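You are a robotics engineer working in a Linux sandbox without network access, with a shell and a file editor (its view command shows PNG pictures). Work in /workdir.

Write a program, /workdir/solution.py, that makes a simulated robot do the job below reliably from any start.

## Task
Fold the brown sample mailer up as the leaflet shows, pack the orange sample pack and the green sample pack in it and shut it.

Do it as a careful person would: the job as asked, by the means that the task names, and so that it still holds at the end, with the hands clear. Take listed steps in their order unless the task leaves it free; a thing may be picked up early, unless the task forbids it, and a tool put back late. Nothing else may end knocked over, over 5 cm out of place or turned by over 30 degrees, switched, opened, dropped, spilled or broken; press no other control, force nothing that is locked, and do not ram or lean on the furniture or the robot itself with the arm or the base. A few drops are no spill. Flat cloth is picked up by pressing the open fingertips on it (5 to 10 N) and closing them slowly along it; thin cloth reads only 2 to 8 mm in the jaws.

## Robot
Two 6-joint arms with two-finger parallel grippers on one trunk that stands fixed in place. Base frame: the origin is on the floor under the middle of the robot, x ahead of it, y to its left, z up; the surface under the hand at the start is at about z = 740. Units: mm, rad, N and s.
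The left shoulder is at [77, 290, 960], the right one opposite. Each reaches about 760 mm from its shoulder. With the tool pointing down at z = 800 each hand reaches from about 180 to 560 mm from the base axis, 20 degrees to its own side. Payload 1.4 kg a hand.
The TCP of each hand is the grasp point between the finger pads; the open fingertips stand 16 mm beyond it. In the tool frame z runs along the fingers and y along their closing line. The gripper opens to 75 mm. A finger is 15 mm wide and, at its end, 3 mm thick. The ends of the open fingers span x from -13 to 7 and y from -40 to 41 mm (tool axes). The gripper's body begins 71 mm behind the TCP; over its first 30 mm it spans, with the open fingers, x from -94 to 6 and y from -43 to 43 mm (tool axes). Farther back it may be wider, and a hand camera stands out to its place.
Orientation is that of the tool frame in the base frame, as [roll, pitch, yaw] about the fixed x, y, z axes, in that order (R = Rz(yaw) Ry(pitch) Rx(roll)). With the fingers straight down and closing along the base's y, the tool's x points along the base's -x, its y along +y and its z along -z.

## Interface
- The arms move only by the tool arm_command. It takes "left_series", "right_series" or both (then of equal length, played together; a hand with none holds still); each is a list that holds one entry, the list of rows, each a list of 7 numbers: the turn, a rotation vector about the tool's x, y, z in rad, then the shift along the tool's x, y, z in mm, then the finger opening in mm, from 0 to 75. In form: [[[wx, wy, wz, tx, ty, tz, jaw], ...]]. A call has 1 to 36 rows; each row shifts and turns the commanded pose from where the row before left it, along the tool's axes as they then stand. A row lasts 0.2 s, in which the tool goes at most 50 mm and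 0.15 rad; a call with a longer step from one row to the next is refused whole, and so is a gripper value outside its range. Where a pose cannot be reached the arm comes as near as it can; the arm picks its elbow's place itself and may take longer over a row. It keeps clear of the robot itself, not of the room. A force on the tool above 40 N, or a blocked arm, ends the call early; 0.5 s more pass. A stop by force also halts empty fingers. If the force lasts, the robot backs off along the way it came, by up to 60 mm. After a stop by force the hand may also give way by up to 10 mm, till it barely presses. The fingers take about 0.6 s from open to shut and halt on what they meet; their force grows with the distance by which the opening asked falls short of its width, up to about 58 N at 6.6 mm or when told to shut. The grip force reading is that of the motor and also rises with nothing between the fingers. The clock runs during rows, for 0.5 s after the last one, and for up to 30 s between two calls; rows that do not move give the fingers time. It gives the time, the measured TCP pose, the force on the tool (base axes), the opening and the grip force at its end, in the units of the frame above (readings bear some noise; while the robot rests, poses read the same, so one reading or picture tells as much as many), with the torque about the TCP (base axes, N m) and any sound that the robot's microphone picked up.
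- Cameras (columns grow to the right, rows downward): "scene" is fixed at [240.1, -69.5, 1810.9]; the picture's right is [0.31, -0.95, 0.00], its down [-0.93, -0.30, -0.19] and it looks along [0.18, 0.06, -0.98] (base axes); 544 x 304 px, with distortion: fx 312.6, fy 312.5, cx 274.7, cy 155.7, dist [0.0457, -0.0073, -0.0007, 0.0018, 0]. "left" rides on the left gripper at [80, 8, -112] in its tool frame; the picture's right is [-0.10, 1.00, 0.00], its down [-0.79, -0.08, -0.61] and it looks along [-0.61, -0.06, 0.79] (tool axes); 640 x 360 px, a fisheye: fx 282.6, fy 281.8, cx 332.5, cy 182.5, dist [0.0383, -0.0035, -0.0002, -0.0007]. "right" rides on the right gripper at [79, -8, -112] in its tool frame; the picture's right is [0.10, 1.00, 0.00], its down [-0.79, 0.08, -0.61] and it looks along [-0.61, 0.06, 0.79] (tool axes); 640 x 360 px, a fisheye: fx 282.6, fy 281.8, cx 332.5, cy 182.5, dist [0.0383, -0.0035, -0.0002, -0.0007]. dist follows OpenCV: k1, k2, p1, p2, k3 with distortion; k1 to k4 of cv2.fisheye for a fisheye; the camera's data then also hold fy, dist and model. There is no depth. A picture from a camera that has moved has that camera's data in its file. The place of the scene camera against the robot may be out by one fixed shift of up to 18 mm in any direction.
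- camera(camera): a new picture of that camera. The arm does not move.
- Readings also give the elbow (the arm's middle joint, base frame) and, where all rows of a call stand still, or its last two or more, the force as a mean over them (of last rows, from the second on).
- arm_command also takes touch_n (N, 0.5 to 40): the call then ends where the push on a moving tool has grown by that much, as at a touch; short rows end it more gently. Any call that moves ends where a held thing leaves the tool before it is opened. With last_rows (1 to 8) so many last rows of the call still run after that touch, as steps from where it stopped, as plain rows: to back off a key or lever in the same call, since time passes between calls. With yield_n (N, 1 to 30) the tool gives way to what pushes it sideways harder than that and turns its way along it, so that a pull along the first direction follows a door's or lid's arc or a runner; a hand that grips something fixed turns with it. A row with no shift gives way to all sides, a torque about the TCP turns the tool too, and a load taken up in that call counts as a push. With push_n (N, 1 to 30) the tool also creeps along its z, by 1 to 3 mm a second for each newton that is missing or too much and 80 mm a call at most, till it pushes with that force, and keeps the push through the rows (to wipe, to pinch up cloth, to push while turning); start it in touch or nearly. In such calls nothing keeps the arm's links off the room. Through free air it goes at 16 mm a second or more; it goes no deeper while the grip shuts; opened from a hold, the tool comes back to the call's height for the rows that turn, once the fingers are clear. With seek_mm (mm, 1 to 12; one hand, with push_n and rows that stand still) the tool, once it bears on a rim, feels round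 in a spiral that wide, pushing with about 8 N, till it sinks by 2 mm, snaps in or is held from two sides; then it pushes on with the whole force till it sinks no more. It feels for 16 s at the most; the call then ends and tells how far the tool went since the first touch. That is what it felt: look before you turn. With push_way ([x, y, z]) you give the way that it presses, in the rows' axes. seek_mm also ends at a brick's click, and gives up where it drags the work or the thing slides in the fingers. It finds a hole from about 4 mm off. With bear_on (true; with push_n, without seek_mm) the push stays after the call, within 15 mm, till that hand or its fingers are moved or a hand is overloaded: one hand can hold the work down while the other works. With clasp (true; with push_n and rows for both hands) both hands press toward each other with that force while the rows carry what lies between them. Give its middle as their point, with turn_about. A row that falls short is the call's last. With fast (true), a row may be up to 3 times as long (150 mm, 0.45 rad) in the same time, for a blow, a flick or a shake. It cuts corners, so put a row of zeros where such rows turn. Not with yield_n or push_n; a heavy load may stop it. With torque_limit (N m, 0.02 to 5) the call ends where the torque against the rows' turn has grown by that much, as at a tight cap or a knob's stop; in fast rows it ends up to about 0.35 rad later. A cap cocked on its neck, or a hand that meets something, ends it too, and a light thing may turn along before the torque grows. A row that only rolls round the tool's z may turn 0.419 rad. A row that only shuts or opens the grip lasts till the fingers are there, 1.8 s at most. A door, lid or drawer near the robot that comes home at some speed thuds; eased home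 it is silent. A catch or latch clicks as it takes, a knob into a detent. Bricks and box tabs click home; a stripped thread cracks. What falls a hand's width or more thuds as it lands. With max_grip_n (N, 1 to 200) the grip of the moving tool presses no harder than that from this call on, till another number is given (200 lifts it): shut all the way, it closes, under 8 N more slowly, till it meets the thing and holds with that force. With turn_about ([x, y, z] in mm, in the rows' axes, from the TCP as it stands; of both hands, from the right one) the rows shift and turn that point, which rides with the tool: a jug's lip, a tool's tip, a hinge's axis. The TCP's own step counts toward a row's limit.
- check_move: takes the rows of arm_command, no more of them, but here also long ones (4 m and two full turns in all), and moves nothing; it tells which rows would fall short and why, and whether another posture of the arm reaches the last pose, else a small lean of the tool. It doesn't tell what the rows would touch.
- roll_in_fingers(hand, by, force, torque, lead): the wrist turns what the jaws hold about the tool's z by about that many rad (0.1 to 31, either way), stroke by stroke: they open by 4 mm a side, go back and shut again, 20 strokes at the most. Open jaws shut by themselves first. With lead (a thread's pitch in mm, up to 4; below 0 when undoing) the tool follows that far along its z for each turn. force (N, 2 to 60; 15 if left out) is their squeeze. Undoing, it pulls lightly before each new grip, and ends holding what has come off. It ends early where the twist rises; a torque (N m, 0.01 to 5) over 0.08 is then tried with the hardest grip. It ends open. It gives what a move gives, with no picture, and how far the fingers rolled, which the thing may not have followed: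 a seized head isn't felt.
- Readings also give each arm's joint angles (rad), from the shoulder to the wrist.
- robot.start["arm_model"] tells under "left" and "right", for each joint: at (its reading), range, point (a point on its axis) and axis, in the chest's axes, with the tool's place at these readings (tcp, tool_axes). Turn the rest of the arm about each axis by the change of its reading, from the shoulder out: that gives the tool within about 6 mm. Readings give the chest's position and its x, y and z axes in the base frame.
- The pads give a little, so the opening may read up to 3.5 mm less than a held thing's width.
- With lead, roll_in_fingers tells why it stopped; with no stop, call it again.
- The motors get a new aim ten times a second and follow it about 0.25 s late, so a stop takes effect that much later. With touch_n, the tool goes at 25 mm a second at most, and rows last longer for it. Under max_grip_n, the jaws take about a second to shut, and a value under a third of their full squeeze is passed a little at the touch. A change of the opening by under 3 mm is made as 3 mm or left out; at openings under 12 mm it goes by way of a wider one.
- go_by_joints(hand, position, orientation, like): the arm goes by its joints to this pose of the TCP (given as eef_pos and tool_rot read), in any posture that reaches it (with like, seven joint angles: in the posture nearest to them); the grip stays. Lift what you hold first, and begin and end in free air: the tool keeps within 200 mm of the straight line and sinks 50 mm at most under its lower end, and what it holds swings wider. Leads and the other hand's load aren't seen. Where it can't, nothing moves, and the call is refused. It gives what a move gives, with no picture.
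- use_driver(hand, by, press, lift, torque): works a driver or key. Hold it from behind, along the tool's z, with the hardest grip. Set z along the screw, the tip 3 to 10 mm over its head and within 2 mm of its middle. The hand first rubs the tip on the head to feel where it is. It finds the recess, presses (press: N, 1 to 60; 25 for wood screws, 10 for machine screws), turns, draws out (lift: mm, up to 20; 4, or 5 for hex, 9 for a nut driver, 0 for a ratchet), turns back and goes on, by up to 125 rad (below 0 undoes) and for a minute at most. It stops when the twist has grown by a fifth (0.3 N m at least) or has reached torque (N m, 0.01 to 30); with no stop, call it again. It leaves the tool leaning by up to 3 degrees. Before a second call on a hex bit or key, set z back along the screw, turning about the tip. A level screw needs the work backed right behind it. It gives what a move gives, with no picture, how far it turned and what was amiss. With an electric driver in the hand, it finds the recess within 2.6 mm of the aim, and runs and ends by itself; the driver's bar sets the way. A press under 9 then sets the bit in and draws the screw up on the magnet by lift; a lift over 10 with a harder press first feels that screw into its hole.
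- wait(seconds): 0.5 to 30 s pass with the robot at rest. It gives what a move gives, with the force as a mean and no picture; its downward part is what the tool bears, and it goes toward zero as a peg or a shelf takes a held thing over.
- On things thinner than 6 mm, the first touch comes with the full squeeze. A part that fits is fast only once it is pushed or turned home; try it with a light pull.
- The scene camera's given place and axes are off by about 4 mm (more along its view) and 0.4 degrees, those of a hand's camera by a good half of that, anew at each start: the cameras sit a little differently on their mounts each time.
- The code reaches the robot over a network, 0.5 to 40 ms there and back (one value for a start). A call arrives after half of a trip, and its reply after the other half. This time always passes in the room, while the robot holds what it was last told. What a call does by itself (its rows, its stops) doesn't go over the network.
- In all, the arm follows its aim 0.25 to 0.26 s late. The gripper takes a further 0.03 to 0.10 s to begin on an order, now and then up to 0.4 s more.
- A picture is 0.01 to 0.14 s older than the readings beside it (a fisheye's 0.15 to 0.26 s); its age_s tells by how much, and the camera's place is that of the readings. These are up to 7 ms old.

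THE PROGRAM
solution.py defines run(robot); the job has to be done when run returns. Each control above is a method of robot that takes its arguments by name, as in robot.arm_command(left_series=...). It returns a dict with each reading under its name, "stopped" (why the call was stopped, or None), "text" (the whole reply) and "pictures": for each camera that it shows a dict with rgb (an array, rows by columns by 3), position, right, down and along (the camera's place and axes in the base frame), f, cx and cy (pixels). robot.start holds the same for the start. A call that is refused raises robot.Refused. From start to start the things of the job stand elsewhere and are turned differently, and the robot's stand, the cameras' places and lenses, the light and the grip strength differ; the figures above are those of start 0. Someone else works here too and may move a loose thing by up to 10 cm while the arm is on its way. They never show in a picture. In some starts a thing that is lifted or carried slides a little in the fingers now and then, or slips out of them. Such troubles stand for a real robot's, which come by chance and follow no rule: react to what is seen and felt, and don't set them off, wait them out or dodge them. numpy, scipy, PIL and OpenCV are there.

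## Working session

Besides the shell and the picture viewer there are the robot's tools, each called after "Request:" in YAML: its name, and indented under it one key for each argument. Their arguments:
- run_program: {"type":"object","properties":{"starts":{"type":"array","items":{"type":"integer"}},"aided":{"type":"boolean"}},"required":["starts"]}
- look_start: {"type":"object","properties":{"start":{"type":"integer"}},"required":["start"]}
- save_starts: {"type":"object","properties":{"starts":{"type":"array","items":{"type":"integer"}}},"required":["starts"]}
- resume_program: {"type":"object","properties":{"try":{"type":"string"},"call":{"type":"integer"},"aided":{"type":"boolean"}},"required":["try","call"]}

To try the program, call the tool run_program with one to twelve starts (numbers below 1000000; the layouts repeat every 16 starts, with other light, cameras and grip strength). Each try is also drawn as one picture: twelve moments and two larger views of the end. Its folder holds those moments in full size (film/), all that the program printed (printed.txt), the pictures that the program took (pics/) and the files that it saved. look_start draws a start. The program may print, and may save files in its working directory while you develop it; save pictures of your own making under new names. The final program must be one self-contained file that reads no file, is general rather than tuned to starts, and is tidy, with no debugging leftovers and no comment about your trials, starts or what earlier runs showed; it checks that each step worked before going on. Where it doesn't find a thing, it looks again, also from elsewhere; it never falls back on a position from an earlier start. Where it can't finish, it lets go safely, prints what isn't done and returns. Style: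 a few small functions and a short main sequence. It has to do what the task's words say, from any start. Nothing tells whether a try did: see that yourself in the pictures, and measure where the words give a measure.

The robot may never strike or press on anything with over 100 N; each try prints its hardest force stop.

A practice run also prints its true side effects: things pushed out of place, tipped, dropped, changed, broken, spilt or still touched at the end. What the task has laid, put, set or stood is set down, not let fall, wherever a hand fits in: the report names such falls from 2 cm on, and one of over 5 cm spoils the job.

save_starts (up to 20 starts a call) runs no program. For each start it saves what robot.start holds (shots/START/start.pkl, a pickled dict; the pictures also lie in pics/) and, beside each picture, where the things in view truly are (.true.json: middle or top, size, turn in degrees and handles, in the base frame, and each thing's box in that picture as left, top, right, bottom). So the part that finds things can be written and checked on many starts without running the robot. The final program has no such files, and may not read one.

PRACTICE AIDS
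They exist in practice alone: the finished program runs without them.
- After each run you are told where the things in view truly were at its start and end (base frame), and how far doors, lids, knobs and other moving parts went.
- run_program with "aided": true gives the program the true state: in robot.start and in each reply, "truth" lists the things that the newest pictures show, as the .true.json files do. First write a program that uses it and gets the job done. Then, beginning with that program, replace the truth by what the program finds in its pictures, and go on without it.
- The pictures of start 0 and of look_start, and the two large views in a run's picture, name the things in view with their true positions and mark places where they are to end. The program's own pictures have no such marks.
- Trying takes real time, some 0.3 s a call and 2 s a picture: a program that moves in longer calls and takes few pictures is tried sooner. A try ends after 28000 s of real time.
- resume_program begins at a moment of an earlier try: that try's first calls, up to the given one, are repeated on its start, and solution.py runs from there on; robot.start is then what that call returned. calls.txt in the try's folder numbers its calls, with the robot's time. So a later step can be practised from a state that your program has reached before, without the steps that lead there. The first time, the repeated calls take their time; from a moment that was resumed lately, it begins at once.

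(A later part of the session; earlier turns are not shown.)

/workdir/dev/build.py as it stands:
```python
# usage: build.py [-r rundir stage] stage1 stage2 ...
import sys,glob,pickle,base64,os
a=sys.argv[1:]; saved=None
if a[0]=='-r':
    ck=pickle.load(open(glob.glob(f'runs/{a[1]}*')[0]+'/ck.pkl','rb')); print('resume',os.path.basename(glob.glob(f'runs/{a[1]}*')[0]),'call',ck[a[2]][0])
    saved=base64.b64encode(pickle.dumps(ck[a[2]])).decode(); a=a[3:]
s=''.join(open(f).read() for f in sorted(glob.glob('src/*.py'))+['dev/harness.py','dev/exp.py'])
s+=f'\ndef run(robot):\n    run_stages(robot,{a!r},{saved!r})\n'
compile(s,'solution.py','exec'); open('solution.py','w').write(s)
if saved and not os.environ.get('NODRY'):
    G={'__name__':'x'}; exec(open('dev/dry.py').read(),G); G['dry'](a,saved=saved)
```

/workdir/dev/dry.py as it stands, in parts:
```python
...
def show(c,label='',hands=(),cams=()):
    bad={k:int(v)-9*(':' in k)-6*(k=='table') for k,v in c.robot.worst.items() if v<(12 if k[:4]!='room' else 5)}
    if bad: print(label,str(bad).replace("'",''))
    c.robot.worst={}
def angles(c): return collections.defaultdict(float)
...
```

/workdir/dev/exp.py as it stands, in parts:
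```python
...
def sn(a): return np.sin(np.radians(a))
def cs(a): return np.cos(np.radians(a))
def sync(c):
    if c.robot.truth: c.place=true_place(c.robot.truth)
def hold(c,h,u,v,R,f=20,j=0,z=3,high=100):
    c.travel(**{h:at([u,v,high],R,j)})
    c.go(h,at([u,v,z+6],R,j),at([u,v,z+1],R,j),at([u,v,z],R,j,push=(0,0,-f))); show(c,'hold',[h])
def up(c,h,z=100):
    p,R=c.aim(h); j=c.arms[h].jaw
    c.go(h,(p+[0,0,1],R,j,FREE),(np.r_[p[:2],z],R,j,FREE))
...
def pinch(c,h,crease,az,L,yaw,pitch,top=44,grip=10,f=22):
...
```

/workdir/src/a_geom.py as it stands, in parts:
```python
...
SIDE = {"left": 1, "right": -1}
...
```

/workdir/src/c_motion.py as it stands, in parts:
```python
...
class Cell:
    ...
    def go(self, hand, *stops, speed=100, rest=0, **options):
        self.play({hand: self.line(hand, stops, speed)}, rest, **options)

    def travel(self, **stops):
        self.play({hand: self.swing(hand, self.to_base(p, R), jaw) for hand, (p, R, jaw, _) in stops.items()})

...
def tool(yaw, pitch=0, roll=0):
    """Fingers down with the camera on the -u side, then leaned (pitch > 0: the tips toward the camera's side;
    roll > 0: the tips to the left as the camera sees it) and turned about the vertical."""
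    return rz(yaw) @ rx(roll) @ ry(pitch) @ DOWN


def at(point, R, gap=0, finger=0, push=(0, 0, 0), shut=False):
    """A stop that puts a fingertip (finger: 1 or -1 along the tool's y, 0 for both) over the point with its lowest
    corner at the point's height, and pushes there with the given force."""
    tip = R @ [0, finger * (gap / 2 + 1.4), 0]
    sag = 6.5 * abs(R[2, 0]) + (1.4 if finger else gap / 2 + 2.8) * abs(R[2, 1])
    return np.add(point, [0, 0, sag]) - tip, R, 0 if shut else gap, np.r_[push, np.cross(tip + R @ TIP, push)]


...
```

Request:
resume_program:
  try: "023_start15"
  call: 34
  aided: true

```text
start 15: the program ran to its end; ended at 277 s after 134 calls; force stops 0; side effects: none; picture: runs/033_start15/film.png
truly, at the start (base frame, mm): brown sample mailer middle [391.0, 93.0, 741.0], turned -108.0 degrees; orange sample pack middle [458.0, 483.0, 749.0], turned 11.0 degrees; brown sample mailer inside top [394.0, 92.0, 743.0], turned -108.0 degrees; green sample pack middle [363.0, -279.0, 749.0], turned 155.0 degrees; brown sample mailer right inner wall middle [331.0, -96.0, 741.0], turned to 0.0 degrees (shut 90.0, open 0.0); brown sample mailer right wall top middle [341.0, -64.0, 741.0], turned to 0.0 degrees (shut 90.0, open 0.0); brown sample mailer right outer wall middle [352.0, -31.0, 741.0], turned to 0.0 degrees (shut 90.0, open 0.0); brown sample mailer left front ear middle [340.0, 238.0, 741.0], turned to -0.0 degrees (shut 90.0, open 0.0); brown sample mailer right front ear middle [266.0, 4.0, 741.0], turned to -0.0 degrees (shut 90.0, open 0.0); brown sample mailer right back ear middle [441.0, -51.0, 741.0], turned to 0.0 degrees (shut 90.0, open 0.0); brown sample mailer left outer wall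 middle [430.0, 217.0, 741.0], turned to 0.0 degrees (shut 90.0, open 0.0); brown sample mailer front wall middle [302.0, 121.0, 741.0], turned to 0.0 degrees (shut 90.0, open 0.0); brown sample mailer left wall top middle [440.0, 251.0, 741.0], turned to 0.0 degrees (shut 90.0, open 0.0); brown sample mailer left inner wall middle [451.0, 283.0, 741.0], turned to 0.0 degrees (shut 90.0, open 0.0); brown sample mailer right lid wing middle [534.0, -68.0, 741.0], turned to 0.0 degrees (shut 90.0, open 0.0); brown sample mailer left back ear middle [515.0, 183.0, 741.0], turned to 0.0 degrees (shut 90.0, open 0.0)
truly, at the end (base frame, mm): brown sample mailer middle [384.0, 12.0, 742.0], turned -99.0 degrees; orange sample pack middle [458.0, 483.0, 749.0], turned 11.0 degrees; brown sample mailer inside top [388.0, 12.0, 743.0], turned -99.0 degrees; green sample pack middle [363.0, -279.0, 749.0], turned 155.0 degrees; brown sample mailer left outer wall middle [404.0, 141.0, 742.0], turned to 0.0 degrees (shut 90.0, open 0.0); brown sample mailer left front ear middle [351.0, 128.0, 778.0], turned to 58.6 degrees (shut 90.0, open 0.0); brown sample mailer left wall top middle [409.0, 175.0, 742.0], turned to -0.0 degrees (shut 90.0, open 0.0); brown sample mailer left inner wall middle [414.0, 208.0, 748.0], turned to 12.3 degrees (shut 90.0, open 0.0); brown sample mailer left back ear middle [493.0, 119.0, 742.0], turned to 0.3 degrees (shut 90.0, open 0.0); brown sample mailer right inner wall middle [354.0, -185.0, 745.0], turned to 5.8 degrees (shut 90.0, open 0.0); brown sample mailer front wall middle [312.0, 23.0, 771.0], turned to 69.6 degrees (shut 90.0, open 0.0); brown sample mailer right wall top middle [359.0, -151.0, 742.0], turned to 0.5 degrees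 (shut 90.0, open 0.0); brown sample mailer back wall middle [476.0, -2.0, 742.0], turned to -0.0 degrees (shut 90.0, open 0.0); brown sample mailer right front ear middle [320.0, -85.0, 779.0], turned to 67.9 degrees (shut 90.0, open 0.0); brown sample mailer right outer wall middle [364.0, -116.0, 742.0], turned to -0.0 degrees (shut 90.0, open 0.0); brown sample mailer left lid wing middle [584.0, 93.0, 742.0], turned to 1.1 degrees (shut 90.0, open 0.0)
truly, parts that move: brown sample mailer right inner wall turns from 90 (shut) to 0 (open) degrees: 0 at the start, -0.2 to 5.8 on the way, 5.8 at the end; brown sample mailer right wall top turns from 90 (shut) to 0 (open) degrees: 0 at the start, -0.1 to 0.5 on the way, 0.5 at the end; brown sample mailer right outer wall turns from 90 (shut) to 0 (open) degrees: 0 at the start, -0.1 to 1.1 on the way, -0 at the end; brown sample mailer left front ear turns from 90 (shut) to 0 (open) degrees: -0 at the start, -5.1 to 138.9 on the way, 58.6 at the end; brown sample mailer right front ear turns from 90 (shut) to 0 (open) degrees: -0 at the start, -5.1 to 136.2 on the way, 67.9 at the end; brown sample mailer right back ear turns from 90 (shut) to 0 (open) degrees: 0 at the start, 0 to 0 on the way, 0 at the end; brown sample mailer left outer wall turns from 90 (shut) to 0 (open) degrees: 0 at the start, -0.1 to 1.1 on the way, 0 at the end; brown sample mailer front wall turns from 90 (shut) to 0 (open) degrees: 0 at the start, 0 to 137.7 on the way, 69.6 at the end
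back2: |box [0. 0. 0.] z1 t0| Li=12 Ri=5 F=10 Lw=1
== front1 call 108 t 179.5
111 hold: L[ 2.9 48. -2.5] e[-12.1 3. -9.2] f[ 1 1 28] g0/38 |box [-0. 0. 0.] z0 t0| Li=12 F=10 Lw=1
113 over: R[-23.7 -21.1 37.4] e[0.7 3.9 2.5] f[-5 0 8] g0/42 |box [0. 0. 0.] z0 t0| Li=12 Ri=5 F=137 LFe=-5 RFe=-5
115 out: R[-99.3 -29.1 55.1] e[-0.7 -4.1 -0.9] f[ 3 3 -1] g0/43 |box [0. 0. 0.] z0 t0| Li=12 F=69 Lw=1
118 after front1: |box [0. 0. 0.] z0 t0| Li=12 F=69 Lw=1
== ears(c,'right') call 118 t 201.4
121 hold: L[-9.2 54.4 -0.6] e[-9.2 4.4 -7.3] f[-1 3 27] g0/38 |box [0. 0. 0.] z0 t0| Li=12 Ri=5 F=69
122 at: |box [0. 0. 0.] z0 t0| Li=12 Ri=5 F=69
124 150: R[-43.7 -62.7 37. ] e[-0. -3.2 -2.7] f[-1 -2 3] g0/43 |box [0. 0. 0.] z0 t0| Li=12 Ri=5 F=62 RFe=136
126 out: |box [0. 0. 0.] z0 t0| Li=12 Ri=5 F=62 RFe=68
127 at: |box [0. 0. 0.] z0 t0| Li=12 Ri=5 F=62
129 150: R[ 44.3 -61.8 42.3] e[ 0.7 -2.4 2.7] f[-2 -2 1] g0/43 |box [0. 0. 0.] z0 t0| Li=12 Ri=5 F=62 RFe=68
131 out: |box [0. 0. 0.] z0 t0| Li=12 Ri=5 F=62 RFe=68
134 after ears(c,'right'): |box [0. 0. 0.] z1 t0| Li=12 Ri=5 F=62 RFe=68
== ears(c,'left') call 134 t 228.4
137 hold: R[ -7.7 -58.5 -0.5] e[-7.7 -8.5 -7.2] f[-3 -4 26] g0/43 |box [0. 0. 0.] z0 t0| Li=12 Ri=5 F=62 RFe=68
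138 at: |box [0. 0. 0.] z0 t0| Li=12 Ri=5 F=62 RFe=68
140 150: L[-44.2 60.5 39.4] e[-0.6 1.1 -0.2] f[ 3 0 -2] g0/38 |box [0. 0. 0.] z0 t0| Li=12 Ri=5 F=60 LFe=138 RFe=68
142 out: |box [0. 0. 0.] z0 t0| Li=12 Ri=5 F=60 LFe=69 RFe=68
143 at: |box [0. 0. 0.] z0 t0| Li=12 Ri=5 F=60 RFe=68 Lw=1
145 150: L[42.8 59.5 38.6] e[-0.8 0.1 -1.1] f[-4 1 2] g0/38 |box [0. 0. 0.] z0 t0| Li=12 Ri=5 F=60 LFe=69 RFe=68
147 out: |box [0. 0. 0.] z0 t0| Li=12 Ri=5 F=60 LFe=69 RFe=68
150 after ears(c,'left'): |box [0. 0. 0.] z1 t0| Li=12 Ri=5 F=60 LFe=69 RFe=68
== rails(c,'left') call 150 t 255.7
159 over: L[-1.7 92.1 82.6] e[-1.7 0.1 -2.3] f[ 3 0 -1] g75/0 |box [0. 0. 0.] z1 t0| Li=12 Ri=5 F=60 LFe=69 RFe=68
161 on: L[-4.2 93.5 65.6] e[-4.2 1.5 -3.3] f[-2 0 6] g75/0 |box [0. 0. 0.] z1 t0| Li=12 Ri=5 F=61 LFe=69 RFe=68
163 55: L[-2.1 94.6 58.7] e[-2.1 2.6 -6.1] f[2 1 6] g55/0 |box [-5.8 -0.8 0.3] z1 t0| Li=12 Ri=5 F=78 LFe=64 RFe=68 Lw=1
165 38: L[-4.5 96.5 46.3] e[ -4.5 4.5 -13.5] f[-2 0 3] g38/0 |box [-14.5 -2.2 1.6] z1 t0| Li=12 Ri=5 F=88 LFe=58 RFe=67 Lw=1
167 24: L[-6. 98. 36.9] e[ -6. 6. -16.9] f[-3 1 2] g24/0 |box [-14.5 -2.2 1.6] z1 t0| Li=12 Ri=5 F=69 LFe=58 RFe=67 Lw=1
168 after rails(c,'left'): |box [-14.5 -2.2 1.6] z1 t0| Li=12 Ri=5 F=69 LFe=58 RFe=67 Lw=1
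```

```bash
cd /workdir && cat > dev/p.sh <<'EOF'
#!/bin/bash
# p.sh run [from [to]] : printed lines without the noise
grep -v '^==' /workdir/runs/$1*/printed.txt | grep -v ' after ' | sed -n "${2:-1},${3:-999}p" | cut -c1-${4:-230}
EOF
chmod +x dev/p.sh; dev/p.sh 033 6 30
```

```text
62 up: R[ -10.5 -201.6 73. ] e[-0.5 -3.7 -0.4] f[3 2 1] g75/0 |box [-1. -3.5 0.1] z1 t0| Li=12 Ri=5
73 shut: R[-93.7 27.6 -8.3] e[ -6.6 -7.4 -11. ] f[ 0 0 30] g71/8 |box [-1. 0.2 -0.1] z0 t0| Li=12 Ri=5
75 rolled: R[-80.8 32.6 20.1] e[ 1.4 -2.4 -8.2] f[ 1 0 27] g59/15 |box [ 0. -0.2 -0.1] z1 t0| Li=12 Ri=5 F=47
78 up: R[-95.4 34.8 73.5] e[-2.6 -0.2 -0.2] f[ 3 5 -1] g75/0 |box [-1. 0. 0.] z1 t0| Li=12 Ri=5 F=20
80 seesaw: R[-75.5 -24.5 8.8] e[-7.5 -9.5 -5.3] f[-3 -2 18] g75/0 |box [-1.5 -1. 0.2] z11 t10| Li=12 Ri=5 F=9
83 under: L[270.5 76.9 13.2] e[14.5 10.9 4.3] f[-1 6 3] g0/38 |box [ -0.2 -12.2 -5.1] z10 t9| Lo=1 Ro=1 Ri=5 F=9 LBe=-7 Lw=1
85 held: R[-71.7 -25. 14.3] e[ -5.7 -10. -6.3] f[ 1 -1 28] g74/0 |box [ 1. -13. -5.4] z0 t0| F=10 B=7 lid=6 Lw=12
87 25: L[233.3 66.5 84.8] e[-0.4 0.5 0.4] f[-2 0 -2] g0/38 |box [ 1. -13. -5.4] z0 t0| F=10 Lw=1
89 50: L[186.5 66.9 147.8] e[ 2.9 0.9 -1. ] f[ 4 -1 -2] g0/38 |box [ 1. -13. -5.4] z0 t0| Ri=5 F=10 Lw=1
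91 80: L[ 94.4 65.8 186.7] e[-0.1 -0.2 -3.4] f[ 6 0 -1] g0/38 |box [ 1. -13. -5.4] z0 t0| Ri=5 F=10 Lw=1
93 out: L[229.6 64.5 83. ] e[-4.1 -1.5 -1.4] f[0 1 2] g0/38 |box [ 1. -13. -5.4] z0 t0| F=10 Lw=1
97 hold: R[ -32.4 -165.4 -4.5] e[-12.4 -8.4 -10.7] f[-3 -4 29] g0/44 |box [ 1. -12.8 -5.4] z1 t0| Ri=5 F=10 Lw=1
99 100: L[ 28.6 65.7 189.5] e[ 0.1 -0.3 -0.6] f[ 4 -1 -1] g0/39 |box [-0. 0. 0.] z1 t0| Li=12 Ri=5 F=10
101 130: L[-61.8 67.8 146.4] e[-1.2 1.8 -2.2] f[ 3 0 -2] g0/38 |box [-0. 0. 0.] z1 t0| Li=12 Ri=5 F=10
103 150: L[-106.4 66.9 97.2] e[-3.3 0.9 -0.8] f[0 0 2] g0/38 |box [-0. 0. 0.] z1 t0| Li=12 Ri=5 F=10
105 out: L[142.3 64.6 174.2] e[ 0.5 -1.4 -1. ] f[-8 0 -2] g0/38 |box [-0. 0. 0.] z1 t0| Ri=5 F=10 Lw=1
111 hold: L[ 2.9 48. -2.5] e[-12.1 3. -9.2] f[ 1 1 28] g0/38 |box [-0. 0. 0.] z0 t0| Li=12 F=10 Lw=1
113 over: R[-23.7 -21.1 37.4] e[0.7 3.9 2.5] f[-5 0 8] g0/42 |box [0. 0. 0.] z0 t0| Li=12 Ri=5 F=137 LFe=-5 RFe=-5
115 out: R[-99.3 -29.1 55.1] e[-0.7 -4.1 -0.9] f[ 3 3 -1] g0/43 |box [0. 0. 0.] z0 t0| Li=12 F=69 Lw=1
121 hold: L[-9.2 54.4 -0.6] e[-9.2 4.4 -7.3] f[-1 3 27] g0/38 |box [0. 0. 0.] z0 t0| Li=12 Ri=5 F=69
122 at: |box [0. 0. 0.] z0 t0| Li=12 Ri=5 F=69
124 150: R[-43.7 -62.7 37. ] e[-0. -3.2 -2.7] f[-1 -2 3] g0/43 |box [0. 0. 0.] z0 t0| Li=12 Ri=5 F=62 RFe=136
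126 out: |box [0. 0. 0.] z0 t0| Li=12 Ri=5 F=62 RFe=68
127 at: |box [0. 0. 0.] z0 t0| Li=12 Ri=5 F=62
129 150: R[ 44.3 -61.8 42.3] e[ 0.7 -2.4 2.7] f[-2 -2 1] g0/43 |box [0. 0. 0.] z0 t0| Li=12 Ri=5 F=62 RFe=68
```

```bash
cd /workdir && dev/p.sh 033 1 5; cat >> dev/exp.py <<'EOF'
def inner_pinches(c):
    for h,s in SIDE.items(): pinch(c,h,(-10,168*s),90*s,59.8,0,-8,38,11,24)
def back_arc(a,r=145): return at([61.5+r*cs(a),72,r*sn(a)],tool(0,-15,-86))
def back1(c):
    sync(c); h='right'; v=-15; T=lambda r:tool(90,-25,r)
    c.go(h,at([-106,v,30],T(-12),75,1),at([-106,v,12],T(-12),75,1,(0,0,-3)),at([-106,v,3],T(-12),75,1,(0,0,-12)),speed=50); show(c,'seesaw',[h])
    L=lambda r:tool(0,-15,-r); c.travel(left=at([200,190,70],L(55))); c.go('left',at([200,165,4],L(55)),at([200,122,4],L(55)),speed=80); show(c,'under',['left'],['left'])
    c.go('left',at([200,100,25],L(70)),at([198,72,55],L(86)),speed=60); show(c,'deep',['left'],['left'])
    c.go(h,at([-30,v,3],T(0),75,-1,(0,0,-18)),at([-30,v,3],T(22),75,-1,(0,0,-24)),speed=40); show(c,'held',[h],['left'])
    h='left'
    for a0,a1 in ((25,50),(50,80)):
        c.go(h,*[back_arc(a) for a in range(a0,a1+1,5)],speed=90); show(c,a1,[h],[h])
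    c.go(h,*[back_arc(a) for a in range(75,20,-10)],speed=150); show(c,'out',[h],[h])
def back2(c):
    up(c,'right',60); hold(c,'right',-20,-157,tool(0,-20,25),22,high=60); sync(c); h='left'
    for a0,a1 in ((25,100),(100,130),(130,150)):
        c.go(h,*[back_arc(a) for a in range(a0,a1+1,5)],speed=120); show(c,a1,[h],[h])
    c.go(h,*[back_arc(a) for a in range(145,54,-10)],speed=150); show(c,'out',[h],[h]); c.go(h,at([140,180,130],tool(0,-25,-70))); c.angles.update(back=73); up(c,'right',60)
EOF
python3 dev/build.py -r 023 drag inner_pinches front0 back1 back2 front1 "ears(c,'right')" "ears(c,'left')" "rails(c,'left')" | head -8
```

```text
44 shut: L[-14.1 198.5 -1.6] e[-4.1 6.2 -4.1] f[ 0 0 26] g69/5 |box [ 0.3 0.3 -0.1] z1 t0| 
46 rolled: L[-14.5 186.9 19. ] e[-4.5 -3.6 -5.6] f[-4 -4 27] g62/8 |box [1.8 0.1 0.6] z1 t0| Lt=6 Li=33
49 up: L[ -5.7 201. 73.4] e[ 4.3 3.1 -0. ] f[-1 1 -2] g75/0 |box [2.8 5.8 0.6] z1 t0| Li=12
57 shut: R[ -14. -198.7 -1.5] e[-4. -6.4 -4. ] f[ 0 0 24] g69/8 |box [ 0.2 -0.2 -0.2] z1 t0| Li=12
59 rolled: R[ -11.5 -184.4 18.1] e[-1.5 6.1 -6.5] f[-1 3 20] g49/0 |box [-0.2 -1. -0.2] z1 t0| Ri=5
resume 023_start15 call 34
under {rooml: 0}
130 {rooml: 2}
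150 {rooml: 0}
out {rooml: 0}
150 {rfin:right front ear: -3}
at {rfin:right wing: -1}
150 {rfin:right back ear: -3, rfin:right wing: 1}
```

```bash
cd /workdir && ls && ls dev src && wc -l src/* dev/*.py && cat src/a_geom.py
```

```text
dev
pics
runs
shots
solution.py
src
start0
v
dev:
base0.py
bot.py
build.py
c1.py
c2.py
c3.py
c4.py
c5.py
cam.py
colS.pkl
crop.py
dry.py
exp.py
exp_old.py
fit0.py
harness.py
k1.py
k2.py
kin.py
load.py
model.py
mont.py
obs.pkl
p.sh
t1.py
t10.py
t11.py
t2.py
t3.py
t4.py
t5.py
t6.py
t7.py
t8.py
t9.py

src:
a_geom.py
b_mailer.py
b_vision.py
c_motion.py
   143 src/a_geom.py
    33 src/b_mailer.py
   103 src/b_vision.py
   222 src/c_motion.py
    26 dev/base0.py
    51 dev/bot.py
    11 dev/build.py
    18 dev/c1.py
    18 dev/c2.py
    25 dev/c3.py
    35 dev/c4.py
    11 dev/c5.py
    25 dev/cam.py
    10 dev/crop.py
    53 dev/dry.py
   154 dev/exp.py
   381 dev/exp_old.py
    30 dev/fit0.py
    58 dev/harness.py
    20 dev/k1.py
    13 dev/k2.py
    42 dev/kin.py
     2 dev/load.py
    27 dev/model.py
    12 dev/mont.py
    24 dev/t1.py
    17 dev/t10.py
    12 dev/t11.py
    24 dev/t2.py
    40 dev/t3.py
    10 dev/t4.py
    31 dev/t5.py
    17 dev/t6.py
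    10 dev/t7.py
    15 dev/t8.py
    32 dev/t9.py
  1755 total
import cv2
import numpy as np
from scipy.ndimage import map_coordinates
from scipy.optimize import least_squares
from scipy.spatial.transform import Rotation

# ---------------------------------------------------------------- geometry

SIDE = {"left": 1, "right": -1}
TABLE = 740.0
CARD = 3.0
DOWN = np.diag([-1.0, 1.0, -1.0])
TIP = np.array([0.0, 0.0, 16.0])
norm = np.linalg.norm


def turn(vector):
    return Rotation.from_rotvec(vector).as_matrix()


def turn_vector(R):
    return Rotation.from_matrix(R).as_rotvec()


def rx(deg):
    c, s = np.cos(np.radians(deg)), np.sin(np.radians(deg))
    return np.array([[1, 0, 0], [0, c, -s], [0, s, c]])


def ry(deg):
    c, s = np.cos(np.radians(deg)), np.sin(np.radians(deg))
    return np.array([[c, 0, s], [0, 1, 0], [-s, 0, c]])


def rz(deg):
    c, s = np.cos(np.radians(deg)), np.sin(np.radians(deg))
    return np.array([[c, -s, 0], [s, c, 0], [0, 0, 1]])


def compose(a, b):
    """Poses are pairs (position, rotation matrix); b is given in a's frame."""
    return a[0] + a[1] @ b[0], a[1] @ b[1]


def inverse(a):
    return -a[1].T @ a[0], a[1].T


# ---------------------------------------------------------------- arm model (joint angles in degrees)

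JOINT_MIN = np.array([-148.0, -88, 2, -88, 2, -118])
JOINT_MAX = np.array([173.0, 118, 175, 88, 178, 118])
FLANGE = np.array([[0, 0, 1.0], [0, 1, 0], [-1, 0, 0]])


def chain(side, q):
    """The TCP pose, and a point on and the direction of each joint's axis."""
    r1 = rz(-side * q[0])
    r2 = r1 @ ry(q[1])
    r3 = r2 @ ry(q[2] - 90)
    r4 = r3 @ ry(q[3])
    r5 = r4 @ rz(side * (q[4] - 90))
    r6 = r5 @ rx(-side * q[5])
    points = np.cumsum([[60, 300 * side, 960], r1 @ [20, 0, 0], r2 @ [0, 0, 264], r3 @ [245, 0, 60],
                        r4 @ [74, 0, 0], [0, 0, 0]], axis=0)
    axes = np.array([[0, 0, -side], r1[:, 1], r1[:, 1], r1[:, 1], side * r4[:, 2], -side * r5[:, 0]])
    return (points[5] + r6 @ [166.3, 0, -44], r6 @ FLANGE), points, axes


def joints_for(side, pose):
    """Joint angles for a TCP pose, and the room left to the nearest limit (below 0: out of reach)."""
    p, R = pose
    wrist = p - R @ [44, 0, 166.3] - [60, 300 * side, 960]
    heading = np.degrees(np.arctan2(wrist[1], wrist[0]))
    M = rz(-heading) @ R @ FLANGE.T
    yaw, pitch = np.degrees([np.arcsin(np.clip(M[1, 0], -1, 1)), np.arctan2(-M[2, 0], M[0, 0])])
    M = rz(-yaw) @ ry(-pitch) @ M
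    roll = np.degrees(np.arctan2(M[2, 1], M[1, 1]))
    r, _, z = [np.hypot(wrist[0], wrist[1]) - 20, 0, wrist[2]] - ry(pitch) @ [74, 0, 0]
    a, b = 264.0, np.hypot(245, 60)
    d = np.hypot(r, z)
    shoulder = np.degrees(np.arctan2(r, z) - np.arccos(np.clip((a * a + d * d - b * b) / (2 * a * d), -1, 1)))
    elbow = np.degrees(np.arccos(np.clip((d * d - a * a - b * b) / (2 * a * b), -1, 1)) + np.arctan2(60, 245))
    q = np.array([-side * heading, shoulder, elbow, pitch - shoulder - elbow + 90, 90 + side * yaw, -side * roll])
    return q, min((q - JOINT_MIN).min(), (JOINT_MAX - q).min(), a + b - d)


def error_modes(side, q):
    """Columns: how each possible flaw of the arm shifts (mm) and turns (rad) the TCP."""
    (p, R), points, axes = chain(side, q)

    def twist(axis, centre):
        return np.radians(np.r_[np.cross(axis, p - centre), axis])

    masses = [1.25, 0.85, 0.46, 0.35, 0.6]
    centres = np.vstack([(points[1:4] + points[2:5]) / 2, points[4] + np.outer([20, 75], R[:, 2])])
    load = [axes[i] @ np.cross(masses[i - 1:] @ (centres[i - 1:] - points[i]), [0, 0, -0.00981]) for i in (1, 2, 3)]
    offsets = [twist(a, c) for a, c in zip(axes, points)]
    shifts = [np.r_[a, 0, 0, 0] for a in [*R.T, *np.eye(3)]]
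    leans = [twist(a, p) for a in R.T[:2]] + [twist(a, [350, 100 * side, 800]) for a in np.eye(3)]
    return np.array(offsets + shifts + leans + [offsets[i + 1] * (load[i] - m) for i, m in enumerate((7, 4, 0))]).T


ERROR_MEAN = np.r_[np.zeros(15), -1.3, 0, 0.1, 0.2, 0.6]
ERROR_SPREAD = np.r_[0.7, 1, 1.2, 2, 2, 3, [2.5] * 3, [6] * 3, 1.5, 1.5, 0.8, 0.8, 0.8, 0.07, 0.2, 0.5]


# ---------------------------------------------------------------- cameras

def given_pose(pic):
    u, _, v = np.linalg.svd(np.array([pic["right"], pic["down"], pic["along"]], float).T)
    return np.array(pic["position"], float), u @ v


def project(pic, pose, points):
    X, k = (np.asarray(points, float) - pose[0]) @ pose[1], pic["dist"]
    if pic["model"] == "fisheye":
        r = np.hypot(X[..., 0], X[..., 1]) + 1e-9
        t = np.arctan2(r, X[..., 2])
        g = t * np.polyval([*k[::-1], 1], np.minimum(t, 1.6) ** 2) / r
        x, y = X[..., 0] * g, X[..., 1] * g
    else:
        a, b = X[..., 0] / np.maximum(X[..., 2], 1), X[..., 1] / np.maximum(X[..., 2], 1)
        r2 = np.minimum(a * a + b * b, 3)
        g = np.polyval([k[4], k[1], k[0], 1], r2)
        x = a * g + 2 * k[2] * a * b + k[3] * (r2 + 2 * a * a)
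        y = b * g + 2 * k[3] * a * b + k[2] * (r2 + 2 * b * b)
    return np.stack([x * pic["f"] + pic["cx"], y * pic["fy"] + pic["cy"]], -1)


def rays(pic, pose, pixels):
    K = np.array([[pic["f"], 0, pic["cx"]], [0, pic["fy"], pic["cy"]], [0, 0, 1]])
    undistort = cv2.fisheye.undistortPoints if pic["model"] == "fisheye" else cv2.undistortPoints
    flat = undistort(np.array(pixels, float).reshape(-1, 1, 2), K, np.array(pic["dist"], float)).reshape(-1, 2)
    return np.c_[flat, np.ones(len(flat))] @ pose[1].T


def top_view(pic, pose, xs, ys, z):
    """The picture as it falls on a level plane: rows follow xs, columns ys."""
    X, Y = np.meshgrid(xs, ys, indexing="ij")
    uv = project(pic, pose, np.stack([X, Y, np.full(X.shape, z)], -1)).astype(np.float32)
    return cv2.remap(pic["rgb"], uv[..., 0], uv[..., 1], cv2.INTER_LINEAR)
```

```bash
cd /workdir && cat src/b_mailer.py src/c_motion.py
```

```text
# ---------------------------------------------------------------- the mailer
# Mailer frame: origin on the table under the middle of the floor panel, u toward the lid, v to the left.
# A panel: the one it hangs on, a point of their crease, the way from the crease into it, its outline when flat.

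def mirrored(half):
    return half + [(u, -v) for u, v in half[::-1]]


EAR = [(65, 94.8), (122.3, 94.8), (119.7, 127.3), (106.3, 151.3), (68, 151.3), (65, 148)]
WING = [(127.5, 86.7), (127.5, 93), (129, 98), (138, 112.5), (157.5, 129.2), (178.3, 140.4), (218.2, 140.4), (237.6, 86.7)]
PANELS = {"floor": (None, (0, 0), (1, 0), mirrored([(-61.5, 98.2), (61.5, 98.2)])),
          "front": ("floor", (-61.5, 0), (-1, 0), mirrored([(-113.5, 3), (-117, 8), (-124, 10), (-124, 94.8), (-61.5, 94.8)])),
          "back": ("floor", (61.5, 0), (1, 0), mirrored([(61.5, 94.8), (124.6, 94.8)])),
          "lid": ("back", (124.6, 0), (1, 0), mirrored([(124.6, 86.7), (244, 86.7)])),
          "tuck": ("lid", (244, 0), (1, 0), mirrored([(244, 82.8), (284, 81.8), (295, 74.6), (300.4, 62.5)]))}
for _hand, _side in SIDE.items():
    for _name, _parent, _crease, _outline in (
            ("front ear", "front", 94.8, [(-u, v) for u, v in EAR]), ("back ear", "back", 94.8, EAR), ("wing", "lid", 86.7, WING),
            ("outer", "floor", 98.2, [(-63, 98.2), (-63, 161), (63, 161), (63, 98.2)]),
            ("rim", _hand + " outer", 161, [(-59.1, 161), (-58.8, 168), (58.8, 168), (59.1, 161)]),
            ("inner", _hand + " rim", 168, [(-58.8, 168), (-56, 227.8), (56, 227.8), (58.8, 168)])):
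        PANELS[_hand + " " + _name] = _parent, (0, _crease * _side), (0, _side), [(u, v * _side) for u, v in _outline]


def fold(angles):
    """Each panel's pose (from its flat place to its folded one) at these crease angles; those left out are 0."""
    poses = {None: (np.zeros(3), np.eye(3))}
    for name, (parent, crease, way, _) in PANELS.items():
        R, pivot = turn(np.radians(angles.get(name, 0)) * np.array([way[1], -way[0], 0])), np.array([*crease, CARD / 2])
        poses[name] = compose(poses[parent], (pivot - R @ pivot, R))
    return poses


# ---------------------------------------------------------------- moving the hands

FRICTION = np.array([0.05, 0.27, 0.25, 0.52, 0.53, 0.5])
STIFFNESS = np.radians([240e3, 240e3, 240e3, 15e3, 15e3, 9e3])
FREE = np.zeros(6)


class Failed(Exception):
    pass


class Arm:
    """What one arm was last told, and how its true pose differs from the one that it reads."""

    def __init__(self, hand, state):
        self.hand, self.side = hand, SIDE[hand]
        self.flaws, self.mount = ERROR_MEAN.copy(), MOUNT[hand]
        self.jaw = float(np.clip(state[hand + "_finger_gap"], 0, 75))
        self.restart(state)

    def restart(self, state):
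        self.told = self.read(state)
        self.q = joints_for(self.side, self.told)[0]
        self.lead, self.trim = np.zeros(6), np.zeros(3)
        self.aim, self.load = self.true(self.told), FREE

    def read(self, state):
        return (np.array(state[self.hand + "_eef_pos"], float),
                Rotation.from_euler("xyz", state[self.hand + "_tool_rot"]).as_matrix())

    def error(self, pose):
        return error_modes(self.side, joints_for(self.side, pose)[0]) @ self.flaws

    def true(self, read):
        e = self.error(read)
        return read[0] + e[:3], turn(e[3:]) @ read[1]

    def reading_for(self, pose):
        read = pose
        for _ in range(2):
            e = self.error(read)
            read = pose[0] - e[:3], turn(-e[3:]) @ pose[1]
        return read

    def row(self, pose, jaw, load):
        """The next row toward a true pose; each joint is led by as much as friction and the load hold it back."""
        p, R = self.reading_for(pose)
        q = joints_for(self.side, (p + self.trim, R))[0]
        self.lead = np.clip(self.lead + (q - self.q) / 0.15, -1, 1)
        _, points, axes = chain(self.side, q)
        ahead = FRICTION * self.lead + np.c_[np.cross(axes, p - points), axes] @ load / STIFFNESS
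        told = chain(self.side, np.clip(q + ahead, JOINT_MIN + 0.5, JOINT_MAX - 0.5))[0]
        shift, R = compose(inverse(self.told), told)
        w = turn_vector(R)
        shift, w = shift / max(1, norm(shift) / 49), w / max(1, norm(w) / 0.148)
        self.told = compose(self.told, (shift, turn(w)))
        self.q, self.aim, self.jaw, self.load = q, pose, jaw, load
        return [float(x) for x in (*w, *shift, jaw)]


class Cell:
    """The two arms and the mailer's place. Hand poses are those of the fingertips' middle in the mailer frame."""

    def __init__(self, robot):
        self.robot, self.state = robot, robot.start
        self.arms = {hand: Arm(hand, robot.start) for hand in SIDE}
        self.place, self.angles = np.array([350.0, 0, 0]), {}

    def frame(self, place=None):
        x, y, yaw = self.place if place is None else place
        return np.array([x, y, TABLE]), rz(yaw)

    def to_base(self, p, R):
        return compose(self.frame(), (np.asarray(p, float) - R @ TIP, R))

    def from_base(self, pose):
        p, R = compose(inverse(self.frame()), pose)
        return p + R @ TIP, R

    def aim(self, hand):
        return self.from_base(self.arms[hand].aim)

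    def tip(self, hand):
        arm = self.arms[hand]
        return self.from_base(arm.true(arm.read(self.state)))

    def line(self, hand, stops, speed=100):
        """Rows' poses, openings and loads on straight lines through the stops."""
        arm, path = self.arms[hand], []
        (p0, R0), jaw0, load0 = self.aim(hand), arm.jaw, arm.load
        for p, R, jaw, load in stops:
            w, load = turn_vector(R0.T @ R), (load.reshape(2, 3) @ self.frame()[1].T).ravel()
            n = int(max(norm(p - p0) / (0.2 * speed), norm(w) / min(0.11, 0.002 * speed), norm((load - load0)[:3]) / 8))
            for t in np.arange(1, n + 2) / (n + 1):
                path.append((self.to_base(p0 + (p - p0) * t, R0 @ turn(w * t)), jaw0 + (jaw - jaw0) * t,
                             load0 + (load - load0) * t))
            p0, R0, jaw0, load0 = p, R, jaw, load
        return path

    def swing(self, hand, pose, jaw):
        """Rows' poses that go by the joints to a TCP pose in the base frame."""
        arm = self.arms[hand]
        q0, q1 = (joints_for(arm.side, arm.reading_for(p))[0] for p in (arm.aim, pose))
        n = 1
        while True:
            poses = [chain(arm.side, q0 + (q1 - q0) * i / n)[0] for i in range(n + 1)]
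            longest = max(max(norm(a[0] - b[0]) / 38, norm(turn_vector(a[1].T @ b[1])) / 0.115)
                          for a, b in zip(poses, poses[1:]))
            if longest <= 1:
                return [(arm.true(p), jaw, FREE) for p in poses[1:]]
            n = int(n * longest) + 1

    def play(self, paths, rest=0, **options):
        for hand, path in paths.items():
            for pose, _, _ in path:
                q, room = joints_for(SIDE[hand], self.arms[hand].reading_for(pose))
                if room < 0 and not getattr(self.robot.__class__, 'dry', 0):  # DEV
                    print("LIMIT", hand, q.round(), room.round(1), self.from_base(pose)[0].round())  # DEV
                    raise Failed("the %s hand does not reach there" % hand)
        n = max(map(len, paths.values())) + rest
        for first in range(0, n, 36):
            series = {hand + "_series": [[self.arms[hand].row(*path[min(i, len(path) - 1)])
                                          for i in range(first, min(n, first + 36))]] for hand, path in paths.items()}
            self.state = self.robot.arm_command(**series, **options)
            if self.state["stopped"] or "out of reach" in self.state["text"]:
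                for hand in paths:
                    self.arms[hand].restart(self.state)
                raise Failed("a move was stopped: %s" % (self.state["stopped"] or "out of reach"))

    def go(self, hand, *stops, speed=100, rest=0, **options):
        self.play({hand: self.line(hand, stops, speed)}, rest, **options)

    def travel(self, **stops):
        self.play({hand: self.swing(hand, self.to_base(p, R), jaw) for hand, (p, R, jaw, _) in stops.items()})

    def grip(self, hand, jaw, force=200):
        arm = self.arms[hand]
        self.play({hand: [(arm.aim, jaw, arm.load)]}, rest=2, max_grip_n=force)
        return self.state[hand + "_finger_gap"]

    def settle(self, hand, within=0.8, axes=(1, 1, 1)):
        """Trim the command till the fingertips rest where they are aimed."""
        arm = self.arms[hand]
        for _ in range(4):
            miss = (self.aim(hand)[0] - self.tip(hand)[0]) * axes
            if norm(miss) < within:
                break
            arm.trim = np.clip(arm.trim + 0.9 * self.frame()[1] @ miss, -8, 8)
            self.play({hand: [(arm.aim, arm.jaw, arm.load)]}, rest=1)

    def picture(self, camera):
        return self.robot.camera(camera=camera)["pictures"][camera]


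def tool(yaw, pitch=0, roll=0):
    """Fingers down with the camera on the -u side, then leaned (pitch > 0: the tips toward the camera's side;
    roll > 0: the tips to the left as the camera sees it) and turned about the vertical."""
    return rz(yaw) @ rx(roll) @ ry(pitch) @ DOWN


def at(point, R, gap=0, finger=0, push=(0, 0, 0), shut=False):
    """A stop that puts a fingertip (finger: 1 or -1 along the tool's y, 0 for both) over the point with its lowest
    corner at the point's height, and pushes there with the given force."""
    tip = R @ [0, finger * (gap / 2 + 1.4), 0]
    sag = 6.5 * abs(R[2, 0]) + (1.4 if finger else gap / 2 + 2.8) * abs(R[2, 1])
    return np.add(point, [0, 0, sag]) - tip, R, 0 if shut else gap, np.r_[push, np.cross(tip + R @ TIP, push)]


def park(cell, *hands):
    cell.play({h: cell.swing(h, (np.array([290.0, 420 * SIDE[h], 970]), DOWN), 75) for h in hands})


def calibrate(cell):
    """Look at the flat blank from several poses of each hand; fit the arms' flaws and the blank's place."""
    points, normals = edge_samples([OUTLINE] + SLOTS)
    centre = compose(cell.frame(), (np.array([40.0, 0, 0]), DOWN))[0]
    views = []
    for hand, arm in cell.arms.items():
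        shots = []
        for yaw, pitch, roll, distance in ((-90, -10, 0, 290), (-85, 15, 0, 260), (-40, 0, -20, 280), (0, 10, 0, 250),
                                           (50, 10, -20, 260), (70, 20, 0, 250)):
            R = tool(yaw * arm.side, pitch, roll * arm.side)
            p = centre - R @ [-0.42, 0, 0.9] * distance - R @ arm.mount[0]
            p[2] = max(p[2], TABLE + 80)
            for _ in range(40):
                if joints_for(arm.side, (p, R))[1] > 6:
                    cell.play({hand: cell.swing(hand, (p, R), 75)}, rest=2)
                    shots.append((cell.picture(hand), arm.read(cell.state)))
                    break
                p[:2] += 0.02 * ([200, 300 * arm.side] - p[:2])
        park(cell, hand)
        arm.mount = camera_mount(hand, [pic for pic, _ in shots])
        for pic, read in shots:
            guess = compose(inverse(cell.frame()), compose(arm.true(read), arm.mount))
            _, matches = fit_camera(pic, guess, points, normals)
            print(hand, len(matches[0]), end="; ")  # DEV
            if len(matches[0]) > 90:
                views.append((hand, pic, read, error_modes(arm.side, joints_for(arm.side, read)[0]), matches))
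                adjust(cell, views)


def adjust(cell, views):
    n = len(ERROR_MEAN)

    def flaws(x, hand):
        return ERROR_MEAN + ERROR_SPREAD * (x[3:3 + n] if hand == "left" else x[3 + n:])

    def residuals(x):
        out = [x[3:], x[:3] * cell.place_weight]
        for hand, pic, read, modes, (points, uv, normals) in views:
            e = modes @ flaws(x, hand)
            camera = compose((read[0] + e[:3], turn(e[3:]) @ read[1]), cell.arms[hand].mount)
            camera = compose(inverse(cell.frame(cell.place + x[:3])), camera)
            out.append(((project(pic, camera, points) - uv) * normals).sum(1) / 2.5)
        return np.concatenate(out)

    x = least_squares(residuals, np.zeros(3 + 2 * n)).x
    cell.place = cell.place + x[:3]
    for hand, arm in cell.arms.items():
        arm.flaws = flaws(x, hand)
```

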